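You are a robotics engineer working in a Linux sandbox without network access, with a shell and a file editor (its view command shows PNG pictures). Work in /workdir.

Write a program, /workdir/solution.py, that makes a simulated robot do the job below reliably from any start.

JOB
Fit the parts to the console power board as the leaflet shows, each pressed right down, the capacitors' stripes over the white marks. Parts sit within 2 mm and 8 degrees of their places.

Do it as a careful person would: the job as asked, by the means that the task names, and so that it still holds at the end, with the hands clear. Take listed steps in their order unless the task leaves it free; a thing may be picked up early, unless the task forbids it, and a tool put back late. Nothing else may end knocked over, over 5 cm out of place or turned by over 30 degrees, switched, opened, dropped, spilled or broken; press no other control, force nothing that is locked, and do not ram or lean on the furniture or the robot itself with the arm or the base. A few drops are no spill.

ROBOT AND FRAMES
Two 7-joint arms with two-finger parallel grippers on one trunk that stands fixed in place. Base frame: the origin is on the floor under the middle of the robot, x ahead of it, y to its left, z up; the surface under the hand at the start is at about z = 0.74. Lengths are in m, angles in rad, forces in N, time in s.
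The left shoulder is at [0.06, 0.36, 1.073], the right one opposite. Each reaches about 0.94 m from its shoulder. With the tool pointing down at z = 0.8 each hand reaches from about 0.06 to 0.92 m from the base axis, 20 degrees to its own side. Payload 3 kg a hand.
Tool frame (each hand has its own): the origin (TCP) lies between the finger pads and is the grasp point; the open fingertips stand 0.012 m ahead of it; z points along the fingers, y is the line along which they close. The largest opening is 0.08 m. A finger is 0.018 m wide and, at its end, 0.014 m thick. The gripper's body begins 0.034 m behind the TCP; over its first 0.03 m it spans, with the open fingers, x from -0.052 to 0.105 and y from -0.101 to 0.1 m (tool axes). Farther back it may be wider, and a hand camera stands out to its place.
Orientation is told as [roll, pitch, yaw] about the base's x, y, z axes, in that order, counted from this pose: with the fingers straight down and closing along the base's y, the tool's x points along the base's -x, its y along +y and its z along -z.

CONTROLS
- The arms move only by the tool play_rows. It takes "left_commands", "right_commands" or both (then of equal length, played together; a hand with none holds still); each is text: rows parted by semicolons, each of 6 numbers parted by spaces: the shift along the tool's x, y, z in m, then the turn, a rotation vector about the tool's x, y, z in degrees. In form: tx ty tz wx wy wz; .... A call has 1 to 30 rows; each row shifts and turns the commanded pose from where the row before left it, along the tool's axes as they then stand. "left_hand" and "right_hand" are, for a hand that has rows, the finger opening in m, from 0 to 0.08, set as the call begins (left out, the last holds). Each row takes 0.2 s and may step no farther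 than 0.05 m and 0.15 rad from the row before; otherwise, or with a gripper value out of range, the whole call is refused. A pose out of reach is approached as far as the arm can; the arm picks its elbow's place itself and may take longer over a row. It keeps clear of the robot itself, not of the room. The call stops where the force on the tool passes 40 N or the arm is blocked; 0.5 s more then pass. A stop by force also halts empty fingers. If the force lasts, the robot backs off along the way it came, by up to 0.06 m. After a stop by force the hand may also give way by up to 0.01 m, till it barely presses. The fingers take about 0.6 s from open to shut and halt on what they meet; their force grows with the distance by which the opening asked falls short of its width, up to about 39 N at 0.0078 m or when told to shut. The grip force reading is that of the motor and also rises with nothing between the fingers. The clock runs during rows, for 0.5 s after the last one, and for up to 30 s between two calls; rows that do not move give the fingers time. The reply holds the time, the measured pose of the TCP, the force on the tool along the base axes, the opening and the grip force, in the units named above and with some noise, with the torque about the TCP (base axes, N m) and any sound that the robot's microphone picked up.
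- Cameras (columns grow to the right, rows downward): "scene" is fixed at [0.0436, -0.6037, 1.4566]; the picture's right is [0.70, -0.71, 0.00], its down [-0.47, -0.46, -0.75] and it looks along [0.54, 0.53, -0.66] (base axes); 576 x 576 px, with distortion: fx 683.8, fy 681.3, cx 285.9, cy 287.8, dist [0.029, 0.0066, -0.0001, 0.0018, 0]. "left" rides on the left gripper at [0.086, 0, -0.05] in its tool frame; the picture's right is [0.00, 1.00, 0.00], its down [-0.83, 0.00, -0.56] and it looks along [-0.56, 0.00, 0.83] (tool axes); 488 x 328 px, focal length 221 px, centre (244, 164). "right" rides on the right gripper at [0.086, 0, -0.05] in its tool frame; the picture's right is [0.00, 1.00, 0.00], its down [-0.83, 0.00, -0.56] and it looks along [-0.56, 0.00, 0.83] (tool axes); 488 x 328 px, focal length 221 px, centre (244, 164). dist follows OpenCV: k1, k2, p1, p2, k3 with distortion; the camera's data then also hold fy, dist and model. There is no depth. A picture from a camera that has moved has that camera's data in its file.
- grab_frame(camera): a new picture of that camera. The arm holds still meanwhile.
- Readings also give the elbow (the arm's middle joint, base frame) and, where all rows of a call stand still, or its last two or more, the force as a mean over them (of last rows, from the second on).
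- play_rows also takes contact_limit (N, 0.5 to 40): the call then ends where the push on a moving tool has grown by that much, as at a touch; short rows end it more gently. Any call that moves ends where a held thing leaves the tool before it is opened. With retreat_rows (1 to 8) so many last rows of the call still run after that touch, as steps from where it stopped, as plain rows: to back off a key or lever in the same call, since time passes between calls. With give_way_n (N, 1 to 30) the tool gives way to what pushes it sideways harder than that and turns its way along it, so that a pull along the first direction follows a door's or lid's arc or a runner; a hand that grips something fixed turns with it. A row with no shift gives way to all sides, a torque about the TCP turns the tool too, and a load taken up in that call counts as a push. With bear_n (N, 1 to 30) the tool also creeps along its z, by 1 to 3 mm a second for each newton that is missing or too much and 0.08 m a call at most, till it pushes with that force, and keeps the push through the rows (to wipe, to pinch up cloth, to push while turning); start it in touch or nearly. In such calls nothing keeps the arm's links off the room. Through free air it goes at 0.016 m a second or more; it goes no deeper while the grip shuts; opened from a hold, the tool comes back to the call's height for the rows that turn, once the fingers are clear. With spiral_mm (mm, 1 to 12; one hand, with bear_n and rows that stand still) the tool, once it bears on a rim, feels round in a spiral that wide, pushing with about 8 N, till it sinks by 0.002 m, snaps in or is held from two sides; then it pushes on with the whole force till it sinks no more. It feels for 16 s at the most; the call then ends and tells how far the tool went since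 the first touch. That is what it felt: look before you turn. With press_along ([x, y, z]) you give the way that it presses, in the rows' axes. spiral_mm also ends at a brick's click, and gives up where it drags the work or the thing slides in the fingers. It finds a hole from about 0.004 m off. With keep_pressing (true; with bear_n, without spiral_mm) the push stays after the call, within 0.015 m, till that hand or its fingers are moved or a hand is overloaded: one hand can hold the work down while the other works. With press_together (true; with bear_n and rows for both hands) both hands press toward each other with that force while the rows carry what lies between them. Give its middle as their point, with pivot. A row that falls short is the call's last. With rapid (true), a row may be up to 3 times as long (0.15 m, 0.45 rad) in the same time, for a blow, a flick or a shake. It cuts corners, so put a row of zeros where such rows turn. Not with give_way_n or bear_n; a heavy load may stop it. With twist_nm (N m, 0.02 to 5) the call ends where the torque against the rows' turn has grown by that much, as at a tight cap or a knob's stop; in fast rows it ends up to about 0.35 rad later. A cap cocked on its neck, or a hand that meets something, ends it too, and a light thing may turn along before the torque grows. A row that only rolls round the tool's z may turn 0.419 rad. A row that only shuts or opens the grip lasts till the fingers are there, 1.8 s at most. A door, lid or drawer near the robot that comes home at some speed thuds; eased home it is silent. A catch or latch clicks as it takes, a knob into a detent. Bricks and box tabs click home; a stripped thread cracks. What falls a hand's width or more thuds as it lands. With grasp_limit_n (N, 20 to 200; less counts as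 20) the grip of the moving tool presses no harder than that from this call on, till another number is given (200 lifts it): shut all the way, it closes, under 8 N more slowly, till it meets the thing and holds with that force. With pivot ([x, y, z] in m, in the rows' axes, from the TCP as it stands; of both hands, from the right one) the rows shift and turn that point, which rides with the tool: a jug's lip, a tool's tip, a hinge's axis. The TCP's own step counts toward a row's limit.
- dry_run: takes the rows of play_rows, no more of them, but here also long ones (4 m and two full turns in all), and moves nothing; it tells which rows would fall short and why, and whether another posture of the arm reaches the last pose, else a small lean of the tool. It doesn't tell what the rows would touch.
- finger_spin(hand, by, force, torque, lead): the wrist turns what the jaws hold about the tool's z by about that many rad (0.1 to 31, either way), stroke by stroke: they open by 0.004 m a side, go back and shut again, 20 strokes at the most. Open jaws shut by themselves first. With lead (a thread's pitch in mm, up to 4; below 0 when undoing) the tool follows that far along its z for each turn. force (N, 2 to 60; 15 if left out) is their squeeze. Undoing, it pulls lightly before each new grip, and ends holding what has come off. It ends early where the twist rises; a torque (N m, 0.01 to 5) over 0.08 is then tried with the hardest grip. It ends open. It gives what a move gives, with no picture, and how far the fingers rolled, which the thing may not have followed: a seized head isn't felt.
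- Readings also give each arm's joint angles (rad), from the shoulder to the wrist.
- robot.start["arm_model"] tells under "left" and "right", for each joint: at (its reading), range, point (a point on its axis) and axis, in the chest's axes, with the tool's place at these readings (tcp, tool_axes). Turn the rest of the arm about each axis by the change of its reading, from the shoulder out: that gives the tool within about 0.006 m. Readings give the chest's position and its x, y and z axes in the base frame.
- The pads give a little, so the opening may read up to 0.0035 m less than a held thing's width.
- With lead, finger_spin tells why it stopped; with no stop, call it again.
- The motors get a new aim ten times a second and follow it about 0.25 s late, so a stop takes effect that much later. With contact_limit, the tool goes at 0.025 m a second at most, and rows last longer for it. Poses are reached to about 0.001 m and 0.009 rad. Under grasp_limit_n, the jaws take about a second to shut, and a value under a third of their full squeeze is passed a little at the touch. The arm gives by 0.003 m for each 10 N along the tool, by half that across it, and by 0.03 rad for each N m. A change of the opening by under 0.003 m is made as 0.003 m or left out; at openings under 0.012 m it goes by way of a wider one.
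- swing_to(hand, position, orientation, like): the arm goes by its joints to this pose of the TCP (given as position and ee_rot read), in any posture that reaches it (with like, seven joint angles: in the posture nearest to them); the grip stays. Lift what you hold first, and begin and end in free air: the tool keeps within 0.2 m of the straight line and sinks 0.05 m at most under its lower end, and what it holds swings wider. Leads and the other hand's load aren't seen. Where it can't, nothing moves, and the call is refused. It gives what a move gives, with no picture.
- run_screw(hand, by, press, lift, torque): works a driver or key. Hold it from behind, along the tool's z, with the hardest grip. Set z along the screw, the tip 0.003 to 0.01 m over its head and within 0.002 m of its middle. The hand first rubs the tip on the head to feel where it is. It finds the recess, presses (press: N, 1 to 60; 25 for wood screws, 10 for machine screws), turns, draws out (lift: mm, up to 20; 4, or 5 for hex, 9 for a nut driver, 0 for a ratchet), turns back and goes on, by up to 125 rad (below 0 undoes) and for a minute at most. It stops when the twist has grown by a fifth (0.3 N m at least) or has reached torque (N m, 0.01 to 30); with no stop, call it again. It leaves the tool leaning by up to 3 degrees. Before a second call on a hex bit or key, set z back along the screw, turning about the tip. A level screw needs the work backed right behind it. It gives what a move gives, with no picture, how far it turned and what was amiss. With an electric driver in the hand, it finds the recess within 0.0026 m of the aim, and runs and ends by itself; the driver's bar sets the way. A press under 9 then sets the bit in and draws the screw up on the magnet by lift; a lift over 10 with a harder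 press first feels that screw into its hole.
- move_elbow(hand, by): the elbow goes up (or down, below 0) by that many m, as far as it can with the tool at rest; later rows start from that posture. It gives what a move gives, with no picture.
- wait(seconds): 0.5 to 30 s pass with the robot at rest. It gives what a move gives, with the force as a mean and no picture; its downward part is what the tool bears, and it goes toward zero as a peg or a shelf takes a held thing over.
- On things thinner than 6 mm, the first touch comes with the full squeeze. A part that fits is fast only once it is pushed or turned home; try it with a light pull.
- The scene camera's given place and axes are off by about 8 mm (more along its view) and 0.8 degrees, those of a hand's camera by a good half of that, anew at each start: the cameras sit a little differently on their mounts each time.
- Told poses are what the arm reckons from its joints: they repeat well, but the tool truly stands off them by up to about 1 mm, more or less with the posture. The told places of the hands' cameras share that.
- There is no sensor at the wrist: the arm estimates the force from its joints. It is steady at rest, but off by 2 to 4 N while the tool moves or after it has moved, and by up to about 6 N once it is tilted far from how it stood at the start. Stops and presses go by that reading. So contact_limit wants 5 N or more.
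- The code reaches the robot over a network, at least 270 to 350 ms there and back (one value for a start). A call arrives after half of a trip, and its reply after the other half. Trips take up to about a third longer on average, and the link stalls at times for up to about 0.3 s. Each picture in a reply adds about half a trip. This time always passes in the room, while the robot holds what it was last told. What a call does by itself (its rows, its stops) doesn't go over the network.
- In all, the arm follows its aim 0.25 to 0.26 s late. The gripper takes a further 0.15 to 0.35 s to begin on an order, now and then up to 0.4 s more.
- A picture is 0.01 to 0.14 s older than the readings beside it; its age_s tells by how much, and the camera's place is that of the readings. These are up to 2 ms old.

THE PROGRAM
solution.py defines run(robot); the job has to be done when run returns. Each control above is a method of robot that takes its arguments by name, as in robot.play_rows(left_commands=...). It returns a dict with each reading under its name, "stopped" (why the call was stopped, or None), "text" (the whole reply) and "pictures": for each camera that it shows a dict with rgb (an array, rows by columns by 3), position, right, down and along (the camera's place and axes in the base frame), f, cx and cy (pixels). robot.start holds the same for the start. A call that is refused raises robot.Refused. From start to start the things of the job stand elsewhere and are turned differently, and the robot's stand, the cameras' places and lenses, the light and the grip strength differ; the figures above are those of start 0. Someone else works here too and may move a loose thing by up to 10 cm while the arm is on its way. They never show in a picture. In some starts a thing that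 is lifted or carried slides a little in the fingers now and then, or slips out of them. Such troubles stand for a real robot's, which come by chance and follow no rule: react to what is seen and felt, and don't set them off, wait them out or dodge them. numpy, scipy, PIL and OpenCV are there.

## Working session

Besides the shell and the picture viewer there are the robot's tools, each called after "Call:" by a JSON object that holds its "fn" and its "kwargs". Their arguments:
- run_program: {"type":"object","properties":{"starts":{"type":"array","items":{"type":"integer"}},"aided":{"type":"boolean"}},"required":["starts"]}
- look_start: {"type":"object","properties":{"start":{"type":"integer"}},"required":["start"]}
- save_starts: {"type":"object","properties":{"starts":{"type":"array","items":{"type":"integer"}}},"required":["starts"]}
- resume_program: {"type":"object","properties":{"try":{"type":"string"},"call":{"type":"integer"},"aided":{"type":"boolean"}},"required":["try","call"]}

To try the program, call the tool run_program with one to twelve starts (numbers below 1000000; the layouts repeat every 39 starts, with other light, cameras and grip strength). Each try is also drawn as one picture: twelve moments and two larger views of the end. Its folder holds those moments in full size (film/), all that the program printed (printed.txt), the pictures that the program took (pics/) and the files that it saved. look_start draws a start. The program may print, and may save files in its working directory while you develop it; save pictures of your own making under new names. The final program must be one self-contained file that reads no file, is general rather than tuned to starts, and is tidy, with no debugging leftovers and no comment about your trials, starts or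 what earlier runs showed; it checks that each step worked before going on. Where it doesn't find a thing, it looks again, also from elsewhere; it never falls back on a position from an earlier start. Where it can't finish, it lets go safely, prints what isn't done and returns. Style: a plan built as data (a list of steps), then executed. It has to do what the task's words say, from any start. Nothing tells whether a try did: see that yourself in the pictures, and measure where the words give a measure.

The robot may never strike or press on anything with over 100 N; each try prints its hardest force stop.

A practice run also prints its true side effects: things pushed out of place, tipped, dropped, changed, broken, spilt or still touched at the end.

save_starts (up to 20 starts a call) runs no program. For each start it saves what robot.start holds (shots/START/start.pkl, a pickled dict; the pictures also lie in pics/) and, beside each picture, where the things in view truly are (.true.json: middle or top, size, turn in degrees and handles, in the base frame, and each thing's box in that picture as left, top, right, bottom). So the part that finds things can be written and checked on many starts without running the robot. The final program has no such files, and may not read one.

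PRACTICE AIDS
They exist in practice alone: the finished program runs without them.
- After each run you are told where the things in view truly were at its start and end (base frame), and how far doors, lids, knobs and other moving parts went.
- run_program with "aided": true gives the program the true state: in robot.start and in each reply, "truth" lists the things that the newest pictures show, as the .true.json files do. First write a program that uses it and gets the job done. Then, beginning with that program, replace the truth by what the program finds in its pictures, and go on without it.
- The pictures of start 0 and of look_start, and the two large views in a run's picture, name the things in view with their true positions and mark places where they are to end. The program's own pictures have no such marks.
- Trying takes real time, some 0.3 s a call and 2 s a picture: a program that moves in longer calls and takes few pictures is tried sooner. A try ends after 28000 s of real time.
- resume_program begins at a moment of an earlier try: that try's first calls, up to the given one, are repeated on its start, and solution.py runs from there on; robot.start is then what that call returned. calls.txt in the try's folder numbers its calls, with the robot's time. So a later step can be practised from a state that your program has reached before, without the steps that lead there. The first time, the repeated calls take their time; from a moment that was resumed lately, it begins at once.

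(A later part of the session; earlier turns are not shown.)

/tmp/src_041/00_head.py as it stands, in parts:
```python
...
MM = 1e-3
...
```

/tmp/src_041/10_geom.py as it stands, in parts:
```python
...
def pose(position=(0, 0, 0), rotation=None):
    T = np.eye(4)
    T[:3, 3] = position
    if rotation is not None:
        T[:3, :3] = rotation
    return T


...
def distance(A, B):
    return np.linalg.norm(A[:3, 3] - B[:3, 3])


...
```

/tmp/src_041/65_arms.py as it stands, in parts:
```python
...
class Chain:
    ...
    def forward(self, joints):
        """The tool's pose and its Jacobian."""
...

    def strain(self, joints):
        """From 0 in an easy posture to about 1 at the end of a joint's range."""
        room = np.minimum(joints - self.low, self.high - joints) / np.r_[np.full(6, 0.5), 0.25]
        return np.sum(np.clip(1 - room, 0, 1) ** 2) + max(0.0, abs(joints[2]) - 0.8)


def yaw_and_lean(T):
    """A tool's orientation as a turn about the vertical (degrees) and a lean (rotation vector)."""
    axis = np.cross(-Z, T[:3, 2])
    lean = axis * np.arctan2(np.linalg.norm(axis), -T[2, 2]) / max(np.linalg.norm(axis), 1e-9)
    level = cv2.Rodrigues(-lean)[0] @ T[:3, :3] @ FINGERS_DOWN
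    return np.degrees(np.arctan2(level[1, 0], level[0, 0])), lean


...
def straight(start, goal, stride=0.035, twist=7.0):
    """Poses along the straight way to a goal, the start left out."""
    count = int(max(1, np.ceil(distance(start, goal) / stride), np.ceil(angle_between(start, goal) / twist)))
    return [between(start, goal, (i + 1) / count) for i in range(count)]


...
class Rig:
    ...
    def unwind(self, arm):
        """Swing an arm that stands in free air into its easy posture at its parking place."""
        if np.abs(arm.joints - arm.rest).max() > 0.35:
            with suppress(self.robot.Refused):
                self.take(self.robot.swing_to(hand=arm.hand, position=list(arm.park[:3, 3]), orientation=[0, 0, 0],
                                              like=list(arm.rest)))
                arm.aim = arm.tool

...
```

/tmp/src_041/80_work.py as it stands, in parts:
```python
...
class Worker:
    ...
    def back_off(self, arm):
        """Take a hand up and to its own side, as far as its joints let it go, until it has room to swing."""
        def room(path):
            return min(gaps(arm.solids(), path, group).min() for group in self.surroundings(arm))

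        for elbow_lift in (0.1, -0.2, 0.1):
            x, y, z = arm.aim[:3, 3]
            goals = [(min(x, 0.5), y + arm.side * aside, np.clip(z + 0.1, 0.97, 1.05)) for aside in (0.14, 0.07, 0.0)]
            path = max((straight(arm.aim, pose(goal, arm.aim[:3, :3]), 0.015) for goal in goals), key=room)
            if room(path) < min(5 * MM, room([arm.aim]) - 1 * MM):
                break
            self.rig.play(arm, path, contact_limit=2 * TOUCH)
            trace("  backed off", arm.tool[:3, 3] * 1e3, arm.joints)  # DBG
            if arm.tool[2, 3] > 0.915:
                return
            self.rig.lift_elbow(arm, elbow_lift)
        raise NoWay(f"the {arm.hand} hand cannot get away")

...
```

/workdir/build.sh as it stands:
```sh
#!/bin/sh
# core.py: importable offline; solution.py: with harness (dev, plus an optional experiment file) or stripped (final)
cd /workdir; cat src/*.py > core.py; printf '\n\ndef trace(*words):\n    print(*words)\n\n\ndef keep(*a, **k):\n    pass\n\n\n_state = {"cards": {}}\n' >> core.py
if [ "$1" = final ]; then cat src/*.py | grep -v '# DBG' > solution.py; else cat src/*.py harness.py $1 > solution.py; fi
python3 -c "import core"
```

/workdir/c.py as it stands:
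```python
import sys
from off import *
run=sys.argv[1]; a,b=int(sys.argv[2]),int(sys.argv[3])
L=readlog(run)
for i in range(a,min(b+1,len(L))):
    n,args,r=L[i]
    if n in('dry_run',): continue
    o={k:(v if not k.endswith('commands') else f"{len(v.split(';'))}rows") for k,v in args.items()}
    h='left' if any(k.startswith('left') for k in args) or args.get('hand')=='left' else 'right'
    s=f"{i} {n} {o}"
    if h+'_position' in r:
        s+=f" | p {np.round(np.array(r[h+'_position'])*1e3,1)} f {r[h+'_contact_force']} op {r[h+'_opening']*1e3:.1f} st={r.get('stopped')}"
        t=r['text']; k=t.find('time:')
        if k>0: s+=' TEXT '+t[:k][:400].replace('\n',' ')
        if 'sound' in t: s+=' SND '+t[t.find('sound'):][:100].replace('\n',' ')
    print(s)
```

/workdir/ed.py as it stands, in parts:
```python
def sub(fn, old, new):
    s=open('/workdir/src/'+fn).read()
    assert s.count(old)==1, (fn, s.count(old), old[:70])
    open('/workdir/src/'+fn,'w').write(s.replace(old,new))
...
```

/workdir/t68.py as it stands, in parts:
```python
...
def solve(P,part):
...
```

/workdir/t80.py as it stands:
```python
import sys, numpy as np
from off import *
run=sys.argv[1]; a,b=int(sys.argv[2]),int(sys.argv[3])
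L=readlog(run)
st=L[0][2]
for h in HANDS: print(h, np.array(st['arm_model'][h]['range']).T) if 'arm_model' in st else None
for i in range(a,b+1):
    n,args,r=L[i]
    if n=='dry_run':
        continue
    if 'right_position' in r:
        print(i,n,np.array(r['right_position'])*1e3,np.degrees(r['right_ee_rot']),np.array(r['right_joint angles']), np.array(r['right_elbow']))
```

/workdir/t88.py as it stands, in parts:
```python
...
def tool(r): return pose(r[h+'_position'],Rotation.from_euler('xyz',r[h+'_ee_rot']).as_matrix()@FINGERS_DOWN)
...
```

```bash
cd /workdir; export OMP_NUM_THREADS=1 OPENBLAS_NUM_THREADS=1; cat mkx.py; cat xb.py; python3 t80.py 041_start212 76 92 | cut -c1-200; python3 t80.py 041_start212 135 160 | cut -c1-200; grep -l "backed off" runs/0[34]*/trace.txt
```

```text
# mkx.py RUN CALL BODY.py [load] -> xr.py: a resume experiment; BODY defines experiment(fitter, X); X holds goal of the last press
import sys,base64,re
from off import *
run,call=sys.argv[1],int(sys.argv[2])
L=readlog(run); K=[k for k in kept(run) if k[1]<=call]
start={k:v for k,v in L[0][2].items() if k not in('truth','text')}
start['pictures']={c:{k:v for k,v in p.items() if k!='rgb'} for c,p in start['pictures'].items()}
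arms={}
for tag,c,V,th in K:
    if tag in('review','footprint','seated','hover'):
        for v in V:
            r=[r for n,a,r in L[:v.call] if 'left_position' in r][-1]
            arms[v.hand]=dict(eye=inverse(v.tool)@v.camera,offset=v.tool[:3,3]-r[v.hand+'_position'],card=v.card)
B=[th['bench'] for t,c,V,th in K if 'bench' in th][-1]
bench={**vars(B),'loose':[dict(vars(p)) for p in B.loose]}
X={}
if len(sys.argv)>4:
    tag,c,V,th=[k for k in K if k[0] in('slide','measure')][-1]
    X['hand']=h=V[0].hand if tag=='slide' else th['hand']
    X['load']=dict(vars(th['before' if tag=='slide' else 'after']))
    X['before']=dict(vars(th['before']))
    if tag=='slide':
        tr=open(f'runs/{run}/trace.txt').read()
        i,off=[(int(a),b) for a,b in re.findall(r'\[(\d+) \d+s cpu\d+\]   above \[(.*?)\]',tr) if int(a)<=call][-1]
        r=L[i][2]
        X['goal']=pose(np.array(r[h+'_position'])+arms[h]['offset']-np.array(off.split(),float)*MM,Rotation.from_euler('xyz',r[h+'_ee_rot']).as_matrix()@FINGERS_DOWN)
    else:
        bench['loose']=[p for p in bench['loose'] if p['name']!=X['load']['name'] or KINDS[p['name']].round]
blob=base64.b64encode(pickle.dumps((start,arms,bench,X))).decode()
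open('xr.py','w').write(f'''

{open(sys.argv[3]).read()}

def _run(robot):
    import base64
    start, arms, bench, X = _pickle.loads(base64.b64decode("{blob}"))
    now, robot.start = robot.start, start
    fitter = Fitter(robot)
    fitter.bench = Bench(bench["board"])
    vars(fitter.bench).update(bench, loose=[Part(**p) for p in bench["loose"]])
    reply = robot.wait(seconds=0.5)
    for arm in fitter.arms:
        vars(arm).update(arms[arm.hand])
        _state["cards"][arm.hand] = arm.card
        arm.read(reply)
        arm.aim = arm.tool
        if X.get("hand") == arm.hand:
            arm.load, arm.span, X["arm"] = Part(**X["load"]), arm.opening, arm
    fitter.errand = fitter.arms[0], fitter.arms[0].tool
    experiment(fitter, X)
''')
def experiment(fitter, X):
    arm, rig, goal = X["arm"], fitter.rig, X["goal"]
    rig.ease_off(arm)
    print("eased", (arm.tool[:3, 3] - goal[:3, 3]) * 1e3, arm.force)
    print("home", fitter.see_home(arm, goal), rig.snapped, (arm.tool[:3, 3] - goal[:3, 3]) * 1e3, arm.force)
left [[-2.86 -1.73 -2.86  0.1  -2.86 -0.58 -3.65]
 [ 2.86  1.73  2.86  3.04  2.86  3.12  2.08]]
right [[-2.86 -1.73 -2.86  0.1  -2.86 -0.58 -3.65]
 [ 2.86  1.73  2.86  3.04  2.86  3.12  2.08]]
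77 play_rows [ 384.4 -241.8  840.6] [ -7.1   10.31 148.8 ] [ 0.21 -0.01 -0.07  2.92 -1.02  0.02 -1.45] [ 0.14 -0.35  1.39]
78 play_rows [ 358.  -251.5  810.8] [   0.11   15.18 -176.53] [ 0.17  0.13 -0.04  2.75 -2.14  0.02 -0.94] [ 0.18 -0.34  1.38]
79 play_rows [ 362.9 -251.   790.7] [   0.11   15.13 -176.64] [ 0.1   0.23  0.06  2.69 -2.3   0.05 -0.75] [ 0.21 -0.34  1.36]
80 play_rows [ 363.9 -252.1  791.6] [  -0.4    15.01 -176.18] [ 0.08  0.23  0.07  2.68 -2.33  0.04 -0.74] [ 0.21 -0.34  1.36]
81 play_rows [ 370. -252.  769.] [  -0.4    15.01 -176.18] [ 0.02  0.32  0.14  2.63 -2.42  0.09 -0.65] [ 0.24 -0.34  1.35]
82 play_rows [ 370.  -251.7  768.1] [   0.11   15.18 -176.13] [ 0.03  0.32  0.13  2.63 -2.4   0.1  -0.66] [ 0.24 -0.34  1.35]
83 play_rows [ 345.7 -253.2  767.9] [   0.11   15.13 -176.13] [-0.    0.29  0.19  2.69 -2.46  0.13 -0.58] [ 0.23 -0.34  1.35]
84 play_rows [ 347.9 -253.1  767.8] [   0.11   15.13 -176.01] [-0.    0.29  0.18  2.69 -2.46  0.13 -0.59] [ 0.23 -0.34  1.35]
85 play_rows [ 336.2 -253.6  811.5] [   0.11   15.13 -176.47] [ 0.09  0.1   0.05  2.8  -2.21  0.03 -0.85] [ 0.17 -0.34  1.38]
87 play_rows [ 380.2 -227.9  814.3] [ -0.17  -0.11 -51.22] [ 0.8   0.43 -0.51  2.34 -2.68 -0.47 -2.35] [ 0.23 -0.25  1.33]
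90 play_rows [ 338.8 -199.3  814. ] [-0.23 -0.17  3.78] [ 0.93  0.38 -0.52  2.43 -2.7  -0.42 -3.17] [ 0.2  -0.24  1.34]
left [[-2.86 -1.73 -2.86  0.1  -2.86 -0.58 -3.65]
 [ 2.86  1.73  2.86  3.04  2.86  3.12  2.08]]
right [[-2.86 -1.73 -2.86  0.1  -2.86 -0.58 -3.65]
 [ 2.86  1.73  2.86  3.04  2.86  3.12  2.08]]
136 play_rows [ 338.4 -310.2  915.5] [ 0.92 -3.38  3.72] [ 2.01  0.15 -1.94  2.58 -2.85 -0.58 -3.37] [ 0.12 -0.31  1.39]
137 swing_to [ 499.7 -449.9 1009.9] [-0.17 -0.11 -0.11] [ 0.02 -0.22 -0.22  2.48 -0.07  0.87 -0.15] [ 0.07 -0.38  1.4 ]
139 play_rows [ 376.4 -223.5  816.3] [  0.17   0.11 -45.26] [ 0.2   0.06  0.2   2.89 -0.04  0.19  1.22] [ 0.15 -0.33  1.38]
142 play_rows [ 382.5 -234.8  816.3] [ 0.11 -0.29 99.41] [-0.09  0.07  0.42  2.88 -0.11  0.2  -1.29] [ 0.16 -0.33  1.38]
145 play_rows [ 341.4 -253.3  809.1] [   0.    -13.69 -176.53] [-0.22  0.04  0.56  2.87  0.09  0.46 -2.95] [ 0.15 -0.34  1.39]
147 play_rows [ 335.6 -253.   788.3] [  -0.29  -13.81 -176.13] [-0.21  0.13  0.52  2.88 -0.01  0.38 -2.89] [ 0.18 -0.34  1.38]
148 play_rows [ 337.2 -253.9  787.5] [  -0.29  -13.81 -176.13] [-0.21  0.14  0.51  2.87 -0.02  0.38 -2.88] [ 0.18 -0.34  1.38]
149 play_rows [ 331.6 -255.3  764.5] [  -0.29  -13.92 -176.13] [-0.2   0.24  0.45  2.87 -0.19  0.3  -2.77] [ 0.21 -0.35  1.36]
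150 play_rows [ 331.4 -253.7  764.7] [   0.4   -14.09 -176.3 ] [-0.18  0.24  0.44  2.86 -0.2   0.31 -2.75] [ 0.21 -0.35  1.36]
151 play_rows [ 330.9 -254.   763.5] [   0.17  -13.69 -175.67] [-0.17  0.25  0.43  2.86 -0.22  0.29 -2.75] [ 0.21 -0.35  1.36]
152 play_rows [ 330.9 -253.9  763.5] [   0.17  -13.69 -175.67] [-0.17  0.25  0.43  2.86 -0.21  0.29 -2.75] [ 0.21 -0.35  1.36]
153 play_rows [ 330.4 -254.1  767.2] [   0.17  -13.58 -175.67] [-0.19  0.23  0.45  2.87 -0.19  0.3  -2.76] [ 0.21 -0.35  1.36]
154 play_rows [ 330.4 -254.7  822.1] [   0.17  -13.69 -175.67] [-0.27 -0.05  0.65  2.91  0.2   0.51 -3.02] [ 0.12 -0.32  1.39]
156 play_rows [348.3  10.6 803.4] [  0.   -12.09  45.09] [ 1.02  0.33 -0.1   2.61  0.01  0.    0.13] [ 0.16 -0.21  1.35]
157 play_rows [348.2  10.1 763.5] [ -0.11 -12.09  45.09] [ 1.    0.46 -0.07  2.57  0.02 -0.09  0.13] [ 0.18 -0.18  1.32]
158 play_rows [348.2  10.1 763.4] [ -0.11 -12.09  45.09] [ 1.    0.46 -0.07  2.57  0.02 -0.09  0.13] [ 0.18 -0.18  1.32]
159 play_rows [341.4   3.  807. ] [ -0.11 -12.09  45.09] [ 1.04  0.3  -0.11  2.64  0.01 -0.01  0.14] [ 0.16 -0.22  1.35]
runs/037_start134/trace.txt
runs/039_start173/trace.txt
runs/039_start189/trace.txt
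runs/041_start212/trace.txt
```

```bash
cd /workdir; export OMP_NUM_THREADS=1 OPENBLAS_NUM_THREADS=1; grep -H -A2 "backed off" runs/039_start173/trace.txt runs/039_start189/trace.txt runs/037_start134/trace.txt | cut -c1-190; cat > /tmp/e.py <<'EOF'
from ed import *
sub('65_arms.py', '''    def strain(self, joints):''', '''    def carried(self, joints, point):
        """The tool's orientation after shoulder and elbow alone have taken it to a point, the wrist off its stops."""
        for _ in range(8):
            joints = np.clip(joints, self.low + 0.15, self.high - 0.15)
            T, J = self.forward(joints)
            joints[:4] += J[:3, :4].T @ np.linalg.solve(J[:3, :4] @ J[:3, :4].T + 0.01 * np.eye(3), point - T[:3, 3])
        return T[:3, :3]

    def strain(self, joints):''')
sub('80_work.py', '''            path = max((straight(arm.aim, pose(goal, arm.aim[:3, :3]), 0.015) for goal in goals), key=room)
''', '''            goals = [pose(goal, arm.chain.carried(arm.joints, goal)) for goal in goals]
            path = max((straight(arm.aim, goal, 0.015, 3.0) for goal in goals), key=room)
''')
EOF
./e.sh
cat > xb.py <<'EOF'
def experiment(fitter, X):
    for arm in fitter.arms:
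        if distance(arm.tool, arm.park) > 0.05:
            print(arm.hand, arm.tool[:3, 3] * 1e3, arm.joints, yaw_and_lean(arm.tool))
            fitter.back_off(arm)
            print(arm.tool[:3, 3] * 1e3, arm.joints, yaw_and_lean(arm.tool))
            fitter.rig.unwind(arm)
            print(arm.tool[:3, 3] * 1e3, arm.joints, yaw_and_lean(arm.tool))
EOF
python3 mkx.py 041_start212 91 xb.py && ./build.sh xr.py
```

```text
runs/039_start173/trace.txt:[111 187s cpu39]   backed off [ 369.1  -159.93  949.29] [-1.17  1.03  1.23  2.38 -2.85 -0.57 -1.72]
runs/039_start173/trace.txt-[115 196s cpu39]   slide 0.4 [ 0.21 -0.15 -0.11] [-0.03  1.3  -0.01] 0.58
runs/039_start173/trace.txt-[115 196s cpu39]       mark Q1 [-0.08  0.17] 0.86 0.19
--
runs/039_start189/trace.txt:[160 264s cpu44]   backed off [ 415.24 -176.9   966.62] [-1.17  0.78  1.31  2.3  -2.86 -0.57  1.36]
runs/039_start189/trace.txt-[164 271s cpu44]   slide 0.6 [ 0.52  0.24 -0.66] [ 0.03  1.06 -0.04] 0.64
runs/039_start189/trace.txt-[164 271s cpu44]       mark C3 [0.1  0.05] 0.91 0.16
--
runs/037_start134/trace.txt:[13 575s cpu1]   backed off [ 323.6  -135.16  918.72] [-0.75  0.38  1.52  2.44  2.72 -0.57 -3.64]
runs/037_start134/trace.txt-[14 580s cpu1] end
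```

Call:
{"fn": "resume_program", "kwargs": {"try": "041_start212", "call": 91, "aided": true}}

```text
start 212: the program ran to its end; ended at 171 s after 1 calls; force stops 0; side effects: none; picture: runs/042_start212/film.png
truly, at the start (base frame, m): mains connector middle [0.531, 0.361, 0.749], turned -101.0 degrees; disc varistor middle [0.365, 0.23, 0.763], turned -90.0 degrees; film capacitor middle [0.554, -0.267, 0.753], turned 43.0 degrees; copper choke middle [0.423, 0.318, 0.758], turned 122.0 degrees; bridge rectifier middle [0.365, -0.15, 0.763], turned 90.0 degrees; large capacitor middle [0.382, 0.193, 0.759], turned -144.0 degrees; large capacitor middle [0.423, -0.265, 0.759], turned -87.0 degrees; transistor heat sink middle [0.268, 0.047, 0.754], turned -175.0 degrees; transformer middle [0.37, -0.305, 0.765], turned -81.0 degrees; small capacitor middle [0.54, 0.202, 0.756], turned 168.0 degrees; small capacitor middle [0.487, -0.173, 0.756], turned 13.0 degrees; small capacitor middle [0.36, 0.065, 0.756], turned 51.0 degrees; output connector middle [0.349, -0.253, 0.755], turned 3.0 degrees; leaflet middle [0.68, 0.01, 0.873], turned -90.0 degrees; console power board middle [0.465, 0.01, 0.757], turned -90.0 degrees; green job tray middle [0.425, 0.01, 0.767], turned -90.0 degrees
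truly, at the end (base frame, m): mains connector middle [0.531, 0.361, 0.749], turned -101.0 degrees; disc varistor middle [0.365, 0.23, 0.763], turned -90.0 degrees; film capacitor middle [0.554, -0.267, 0.753], turned 43.0 degrees; copper choke middle [0.423, 0.318, 0.758], turned 122.0 degrees; bridge rectifier middle [0.365, -0.15, 0.763], turned 90.0 degrees; large capacitor middle [0.382, 0.193, 0.759], turned -144.0 degrees; large capacitor middle [0.474, -0.267, 0.759], turned -88.0 degrees; transistor heat sink middle [0.268, 0.047, 0.754], turned -175.0 degrees; transformer middle [0.37, -0.305, 0.765], turned -81.0 degrees; small capacitor middle [0.54, 0.202, 0.756], turned 168.0 degrees; small capacitor middle [0.487, -0.173, 0.756], turned 13.0 degrees; small capacitor middle [0.36, 0.065, 0.756], turned 51.0 degrees; output connector middle [0.328, -0.254, 0.755], turned 4.0 degrees; green job tray middle [0.425, 0.01, 0.767], turned -90.0 degrees; console power board middle [0.465, 0.01, 0.757], turned -90.0 degrees; leaflet middle [0.68, 0.01, 0.873], turned -90.0 degrees
truly, parts that move: white parts box inner wall turns from 90 (shut) to 0 (open) degrees: 0 at the start, 0 to 0 on the way, 0 at the end; white parts box left front ear turns from 90 (shut) to 0 (open) degrees: -0 at the start, -0 to -0 on the way, -0 at the end; white parts box wall top turns from 90 (shut) to 0 (open) degrees: -0 at the start, -0 to -0 on the way, -0 at the end
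, in _run
    vars(arm).update(arms[arm.hand])
                     ~~~~^^^^^^^^^^
KeyError: 'left'
```

```bash
cd /workdir; export OMP_NUM_THREADS=1 OPENBLAS_NUM_THREADS=1; sed -i 's/vars(arm).update(arms\[arm.hand\])/vars(arm).update(arms.get(arm.hand, dict()))/' mkx.py; python3 mkx.py 041_start212 91 xb.py && ./build.sh xr.py
```

```text
(no output)
```

Call:
{"fn": "resume_program", "kwargs": {"try": "041_start212", "call": 91, "aided": true}}

```text
start 212: the program ran to its end; ended at 186 s after 3 calls; force stops 0; side effects: none; picture: runs/043_start212/film.png
truly, at the start (base frame, m): mains connector middle [0.531, 0.361, 0.749], turned -101.0 degrees; disc varistor middle [0.365, 0.23, 0.763], turned -90.0 degrees; film capacitor middle [0.554, -0.267, 0.753], turned 43.0 degrees; copper choke middle [0.423, 0.318, 0.758], turned 122.0 degrees; bridge rectifier middle [0.365, -0.15, 0.763], turned 90.0 degrees; large capacitor middle [0.382, 0.193, 0.759], turned -144.0 degrees; large capacitor middle [0.423, -0.265, 0.759], turned -87.0 degrees; transistor heat sink middle [0.268, 0.047, 0.754], turned -175.0 degrees; transformer middle [0.37, -0.305, 0.765], turned -81.0 degrees; small capacitor middle [0.54, 0.202, 0.756], turned 168.0 degrees; small capacitor middle [0.487, -0.173, 0.756], turned 13.0 degrees; small capacitor middle [0.36, 0.065, 0.756], turned 51.0 degrees; output connector middle [0.349, -0.253, 0.755], turned 3.0 degrees; leaflet middle [0.68, 0.01, 0.873], turned -90.0 degrees; console power board middle [0.465, 0.01, 0.757], turned -90.0 degrees; green job tray middle [0.425, 0.01, 0.767], turned -90.0 degrees
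truly, at the end (base frame, m): mains connector middle [0.531, 0.361, 0.749], turned -101.0 degrees; disc varistor middle [0.365, 0.23, 0.763], turned -90.0 degrees; film capacitor middle [0.554, -0.267, 0.753], turned 43.0 degrees; copper choke middle [0.423, 0.318, 0.758], turned 122.0 degrees; bridge rectifier middle [0.365, -0.15, 0.763], turned 90.0 degrees; large capacitor middle [0.382, 0.193, 0.759], turned -144.0 degrees; large capacitor middle [0.474, -0.267, 0.759], turned -88.0 degrees; transistor heat sink middle [0.268, 0.047, 0.754], turned -175.0 degrees; transformer middle [0.37, -0.305, 0.765], turned -81.0 degrees; small capacitor middle [0.54, 0.202, 0.756], turned 168.0 degrees; small capacitor middle [0.487, -0.173, 0.756], turned 13.0 degrees; small capacitor middle [0.36, 0.065, 0.756], turned 51.0 degrees; output connector middle [0.328, -0.254, 0.755], turned 4.0 degrees; white parts box inner wall middle [0.372, -0.7, 0.741], turned to 0.0 degrees (shut 90.0, open 0.0); white parts box left front ear middle [0.481, -0.748, 0.741], turned to -0.0 degrees (shut 90.0, open 0.0); white parts box wall top middle [0.372, -0.725, 0.741], turned to -0.0 degrees (shut 90.0, open 0.0)
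truly, parts that move: white parts box inner wall turns from 90 (shut) to 0 (open) degrees: 0 at the start, 0 to 0 on the way, 0 at the end; white parts box wall top turns from 90 (shut) to 0 (open) degrees: -0 at the start, -0 to -0 on the way, -0 at the end; white parts box front wall turns from 90 (shut) to 0 (open) degrees: -0 at the start, -0 to -0 on the way, -0 at the end; white parts box left front ear turns from 90 (shut) to 0 (open) degrees: -0 at the start, -0 to -0 on the way, -0 at the end
right [ 338.67 -199.43  813.93] [ 0.93  0.38 -0.52  2.43 -2.7  -0.42 -3.17] (np.float64(3.6665861134439943), array([-0., -0.,  0.]))
[ 339.97 -339.43  970.23] [ 0.4  -0.44 -0.91  2.83 -2.51 -0.46 -3.4 ] (np.float64(-45.62677775825051), array([ 0.45, -0.46,  0.  ]))
[ 499.77 -450.33 1010.63] [ 0.02 -0.22 -0.21  2.48 -0.07  0.88 -0.15] (np.float64(0.11436237552614037), array([-0., -0.,  0.]))
```

```bash
cd /workdir; cat runs/043_*/printed.txt runs/043_*/trace.txt | cut -c1-220; export OMP_NUM_THREADS=1 OPENBLAS_NUM_THREADS=1; python3 c.py 039_start173 98 112 | cut -c1-120;  python3 c.py 039_start189 148 161 | cut -c1-120; head -3 runs/037_start134/calls.txt; grep -c . runs/037_start134/calls.txt; ls runs | grep start134
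```

```text
right [ 338.67 -199.43  813.93] [ 0.93  0.38 -0.52  2.43 -2.7  -0.42 -3.17] (np.float64(3.6665861134439943), array([-0., -0.,  0.]))
[ 339.97 -339.43  970.23] [ 0.4  -0.44 -0.91  2.83 -2.51 -0.46 -3.4 ] (np.float64(-45.62677775825051), array([ 0.45, -0.46,  0.  ]))
[ 499.77 -450.33 1010.63] [ 0.02 -0.22 -0.21  2.48 -0.07  0.88 -0.15] (np.float64(0.11436237552614037), array([-0., -0.,  0.]))
[2 180s cpu0]   backed off [ 339.97 -339.43  970.23] [ 0.4  -0.44 -0.91  2.83 -2.51 -0.46 -3.4 ]
[3 186s cpu0] end
98 play_rows {'left_commands': '4rows'} | p [367.5  31.7 861.2] f [-1.1, 1.9, 0.5] op 21.8 st=None
99 play_rows {'left_commands': '5rows', 'contact_limit': 7.0} | p [364.5  10.4 850.1] f [-0.7, -0.5, 4.0] op 21.8 st=Non
100 play_rows {'left_commands': '5rows', 'left_hand': 0.0} | p [364.5  10.5 850.3] f [-1.3, -0.3, 4.2] op 12.9 st=None
101 play_rows {'right_commands': '5rows', 'right_hand': 0.033299999999999996} | p [364.2 -10.1 851. ] f [0.1, 3.2, 1.0] 
102 play_rows {'right_commands': '6rows'} | p [369.8 -49.8 871.1] f [-2.1, 1.9, 1.0] op 33.3 st=None
111 play_rows {'right_commands': '12rows', 'contact_limit': 14.0} | p [ 368.8 -159.9  949.3] f [-1.2, 1.7, 1.4] op 33.3 
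112 swing_to {'hand': 'right', 'position': [np.float64(0.5), np.float64(-0.45), np.float64(1.01)], 'orientation': [0, 0,
148 play_rows {'left_commands': '1rows'} | p [415.2  10.6 847.5] f [0.6, -1.0, 1.2] op 26.5 st=None
149 play_rows {'left_commands': '5rows', 'left_hand': 0.0} | p [415.7  10.4 847.5] f [1.2, -0.8, 0.9] op 17.2 st=None
150 play_rows {'right_commands': '5rows', 'right_hand': 0.0313} | p [415.3  -6.2 842.3] f [-1.0, -0.2, -0.7] op 31.3 st=
151 play_rows {'right_commands': '6rows'} | p [414.9 -40.9 871. ] f [0.7, -0.5, -0.6] op 31.3 st=None
160 play_rows {'right_commands': '12rows', 'contact_limit': 14.0} | p [ 415.3 -176.8  966.6] f [1.1, 0.0, -1.0] op 31.3 
161 swing_to {'hand': 'right', 'position': [np.float64(0.5), np.float64(-0.45), np.float64(1.01)], 'orientation': [0, 0,
1 1.9 s play_rows
2 4.2 s play_rows
3 4.6 s dry_run
281
035_start134
036_start134
037_start134
```

```bash
cd /workdir; export OMP_NUM_THREADS=1 OPENBLAS_NUM_THREADS=1; cat > /tmp/e.py <<'EOF'
from ed import *
sub('80_work.py', '''        for elbow_lift in (0.1, -0.2, 0.1):''', '''        for stiff_wrist, elbow_lift in ((False, 0.1), (True, -0.2), (True, 0.1)):''')
sub('80_work.py', '''pose(goal, arm.chain.carried(arm.joints, goal)) for goal in goals]''', '''pose(goal, arm.chain.carried(arm.joints, goal) if stiff_wrist else arm.aim[:3, :3]) for goal in goals]''')
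EOF
./e.sh; python3 mkx.py 041_start212 91 xb.py && ./build.sh xr.py; tail -18 runs/037_start134/calls.txt | head -8
```

```text
264 550.6 s play_rows
265 553.9 s play_rows
266 556.2 s play_rows
267 558.3 s play_rows
268 559.7 s wait
269 561.2 s move_elbow
270 562.9 s move_elbow
271 564.5 s move_elbow
```

Call:
{"fn": "resume_program", "kwargs": {"try": "041_start212", "call": 91, "aided": true}}

```text
start 212: the program ran to its end; ended at 187 s after 5 calls; force stops 0; side effects: none; picture: runs/044_start212/film.png
truly, at the start (base frame, m): mains connector middle [0.531, 0.361, 0.749], turned -101.0 degrees; disc varistor middle [0.365, 0.23, 0.763], turned -90.0 degrees; film capacitor middle [0.554, -0.267, 0.753], turned 43.0 degrees; copper choke middle [0.423, 0.318, 0.758], turned 122.0 degrees; bridge rectifier middle [0.365, -0.15, 0.763], turned 90.0 degrees; large capacitor middle [0.382, 0.193, 0.759], turned -144.0 degrees; large capacitor middle [0.423, -0.265, 0.759], turned -87.0 degrees; transistor heat sink middle [0.268, 0.047, 0.754], turned -175.0 degrees; transformer middle [0.37, -0.305, 0.765], turned -81.0 degrees; small capacitor middle [0.54, 0.202, 0.756], turned 168.0 degrees; small capacitor middle [0.487, -0.173, 0.756], turned 13.0 degrees; small capacitor middle [0.36, 0.065, 0.756], turned 51.0 degrees; output connector middle [0.349, -0.253, 0.755], turned 3.0 degrees; leaflet middle [0.68, 0.01, 0.873], turned -90.0 degrees; console power board middle [0.465, 0.01, 0.757], turned -90.0 degrees; green job tray middle [0.425, 0.01, 0.767], turned -90.0 degrees
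truly, at the end (base frame, m): mains connector middle [0.531, 0.361, 0.749], turned -101.0 degrees; disc varistor middle [0.365, 0.23, 0.763], turned -90.0 degrees; film capacitor middle [0.554, -0.267, 0.753], turned 43.0 degrees; copper choke middle [0.423, 0.318, 0.758], turned 122.0 degrees; bridge rectifier middle [0.365, -0.15, 0.763], turned 90.0 degrees; large capacitor middle [0.382, 0.193, 0.759], turned -144.0 degrees; large capacitor middle [0.474, -0.267, 0.759], turned -88.0 degrees; transistor heat sink middle [0.268, 0.047, 0.754], turned -175.0 degrees; transformer middle [0.37, -0.305, 0.765], turned -81.0 degrees; small capacitor middle [0.54, 0.202, 0.756], turned 168.0 degrees; small capacitor middle [0.487, -0.173, 0.756], turned 13.0 degrees; small capacitor middle [0.36, 0.065, 0.756], turned 51.0 degrees; output connector middle [0.328, -0.254, 0.755], turned 4.0 degrees; white parts box inner wall middle [0.372, -0.7, 0.741], turned to 0.0 degrees (shut 90.0, open 0.0); white parts box left front ear middle [0.481, -0.748, 0.741], turned to -0.0 degrees (shut 90.0, open 0.0); white parts box wall top middle [0.372, -0.725, 0.741], turned to -0.0 degrees (shut 90.0, open 0.0)
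truly, parts that move: white parts box inner wall turns from 90 (shut) to 0 (open) degrees: 0 at the start, 0 to 0 on the way, 0 at the end; white parts box wall top turns from 90 (shut) to 0 (open) degrees: -0 at the start, -0 to -0 on the way, -0 at the end; white parts box front wall turns from 90 (shut) to 0 (open) degrees: -0 at the start, -0 to -0 on the way, -0 at the end; white parts box left front ear turns from 90 (shut) to 0 (open) degrees: -0 at the start, -0 to -0 on the way, -0 at the end
right [ 338.67 -199.43  813.93] [ 0.93  0.38 -0.52  2.43 -2.7  -0.42 -3.17] (np.float64(3.6665861134439943), array([-0., -0.,  0.]))
[ 340.77 -312.33  926.23] [ 2.64  0.12 -2.86  2.69 -2.49 -0.57 -3.63] (np.float64(-16.285590683384193), array([ 0.27, -0.15,  0.  ]))
[ 500.07 -450.23 1009.83] [ 0.01 -0.22 -0.21  2.48 -0.06  0.88 -0.15] (np.float64(-0.00011459163541924977), array([-0., -0.,  0.]))
```

```bash
cd /workdir; export OMP_NUM_THREADS=1 OPENBLAS_NUM_THREADS=1; cat > /tmp/e.py <<'EOF'
from ed import *
sub('80_work.py', '''((False, 0.1), (True, -0.2), (True, 0.1)):''', '''((True, 0.1), (False, -0.2), (True, 0.1)):''')
sub('80_work.py', '''room([arm.aim]) - 1 * MM):
                break''', '''room([arm.aim]) - 1 * MM):
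                continue''')
EOF
./e.sh; python3 mkx.py 035_start134 267 xb.py && ./build.sh xr.py
```

```text
(no output)
```

Call:
{"fn": "resume_program", "kwargs": {"try": "035_start134", "call": 267, "aided": true}}

```text
start 134: the program ran to its end; ended at 574 s after 3 calls; force stops 0; side effects: none; picture: runs/045_start134/film.png
truly, at the start (base frame, m): mains connector middle [0.531, 0.361, 0.749], turned -101.0 degrees; disc varistor middle [0.365, 0.23, 0.763], turned -90.0 degrees; film capacitor middle [0.554, -0.267, 0.753], turned 43.0 degrees; copper choke middle [0.423, 0.318, 0.758], turned 122.0 degrees; bridge rectifier middle [0.365, -0.15, 0.763], turned 90.0 degrees; large capacitor middle [0.382, 0.193, 0.759], turned -144.0 degrees; large capacitor middle [0.423, -0.265, 0.759], turned -87.0 degrees; transistor heat sink middle [0.268, 0.047, 0.754], turned -175.0 degrees; transformer middle [0.37, -0.305, 0.765], turned -81.0 degrees; small capacitor middle [0.54, 0.202, 0.756], turned 168.0 degrees; small capacitor middle [0.487, -0.173, 0.756], turned 13.0 degrees; small capacitor middle [0.36, 0.065, 0.756], turned 51.0 degrees; output connector middle [0.349, -0.253, 0.755], turned 3.0 degrees; leaflet middle [0.68, 0.01, 0.873], turned -90.0 degrees; console power board middle [0.465, 0.01, 0.757], turned -90.0 degrees; green job tray middle [0.425, 0.01, 0.767], turned -90.0 degrees
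truly, at the end (base frame, m): mains connector middle [0.431, 0.106, 0.77], turned -90.0 degrees; disc varistor middle [0.365, 0.23, 0.763], turned -90.0 degrees; film capacitor middle [0.324, -0.015, 0.753], turned 0.0 degrees; copper choke middle [0.423, 0.318, 0.758], turned 122.0 degrees; bridge rectifier middle [0.365, -0.15, 0.763], turned 90.0 degrees; large capacitor middle [0.382, 0.193, 0.759], turned -144.0 degrees; large capacitor middle [0.423, -0.265, 0.759], turned -87.0 degrees; transistor heat sink middle [0.268, 0.047, 0.754], turned -176.0 degrees; transformer middle [0.37, -0.305, 0.765], turned -81.0 degrees; small capacitor middle [0.54, 0.202, 0.756], turned 168.0 degrees; small capacitor middle [0.487, -0.173, 0.756], turned 13.0 degrees; small capacitor middle [0.36, 0.065, 0.756], turned 51.0 degrees; output connector middle [0.467, -0.09, 0.769], turned -90.0 degrees; white parts box inner wall middle [0.372, -0.7, 0.741], turned to 0.0 degrees (shut 90.0, open 0.0); white parts box left front ear middle [0.481, -0.748, 0.741], turned to -0.0 degrees (shut 90.0, open 0.0); white parts box wall top middle [0.372, -0.725, 0.741], turned to -0.0 degrees (shut 90.0, open 0.0)
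truly, parts that move: white parts box inner wall turns from 90 (shut) to 0 (open) degrees: 0 at the start, 0 to 0 on the way, 0 at the end; white parts box left front ear turns from 90 (shut) to 0 (open) degrees: -0 at the start, -0 to -0 on the way, -0 at the end; white parts box wall top turns from 90 (shut) to 0 (open) degrees: -0 at the start, -0 to -0 on the way, -0 at the end
right [324.3  -37.56 806.82] [ 0.01  0.67  1.02  2.32  2.07 -0.49 -2.87] (np.float64(90.29814851261774), array([ 0.21,  0.  , -0.  ]))
[ 324.1  -177.76  970.72] [ 0.05 -0.35  1.27  2.9   1.96 -0.49 -2.77] (np.float64(118.09955200390002), array([-0.06, -0.8 ,  0.  ]))
[ 499.6  -450.26 1009.92] [-0.08 -0.22 -0.12  2.48 -0.03  0.88 -0.18] (np.float64(-0.11459155902616462), array([-0., -0.,  0.]))
```

```bash
cd /workdir; ./build.sh; cat src/*.py | grep -v '# DBG' > /tmp/final.py; python3 lint.py /tmp/final.py; tail -5 solution.py
```

```text
undefined set()
unused imports set()
long lines []
leftovers []
2769 lines
        _run(_Proxy(robot))
    except Exception:
        trace(_traceback.format_exc())
        print(_traceback.format_exc()[-100:])
    trace("end")
```

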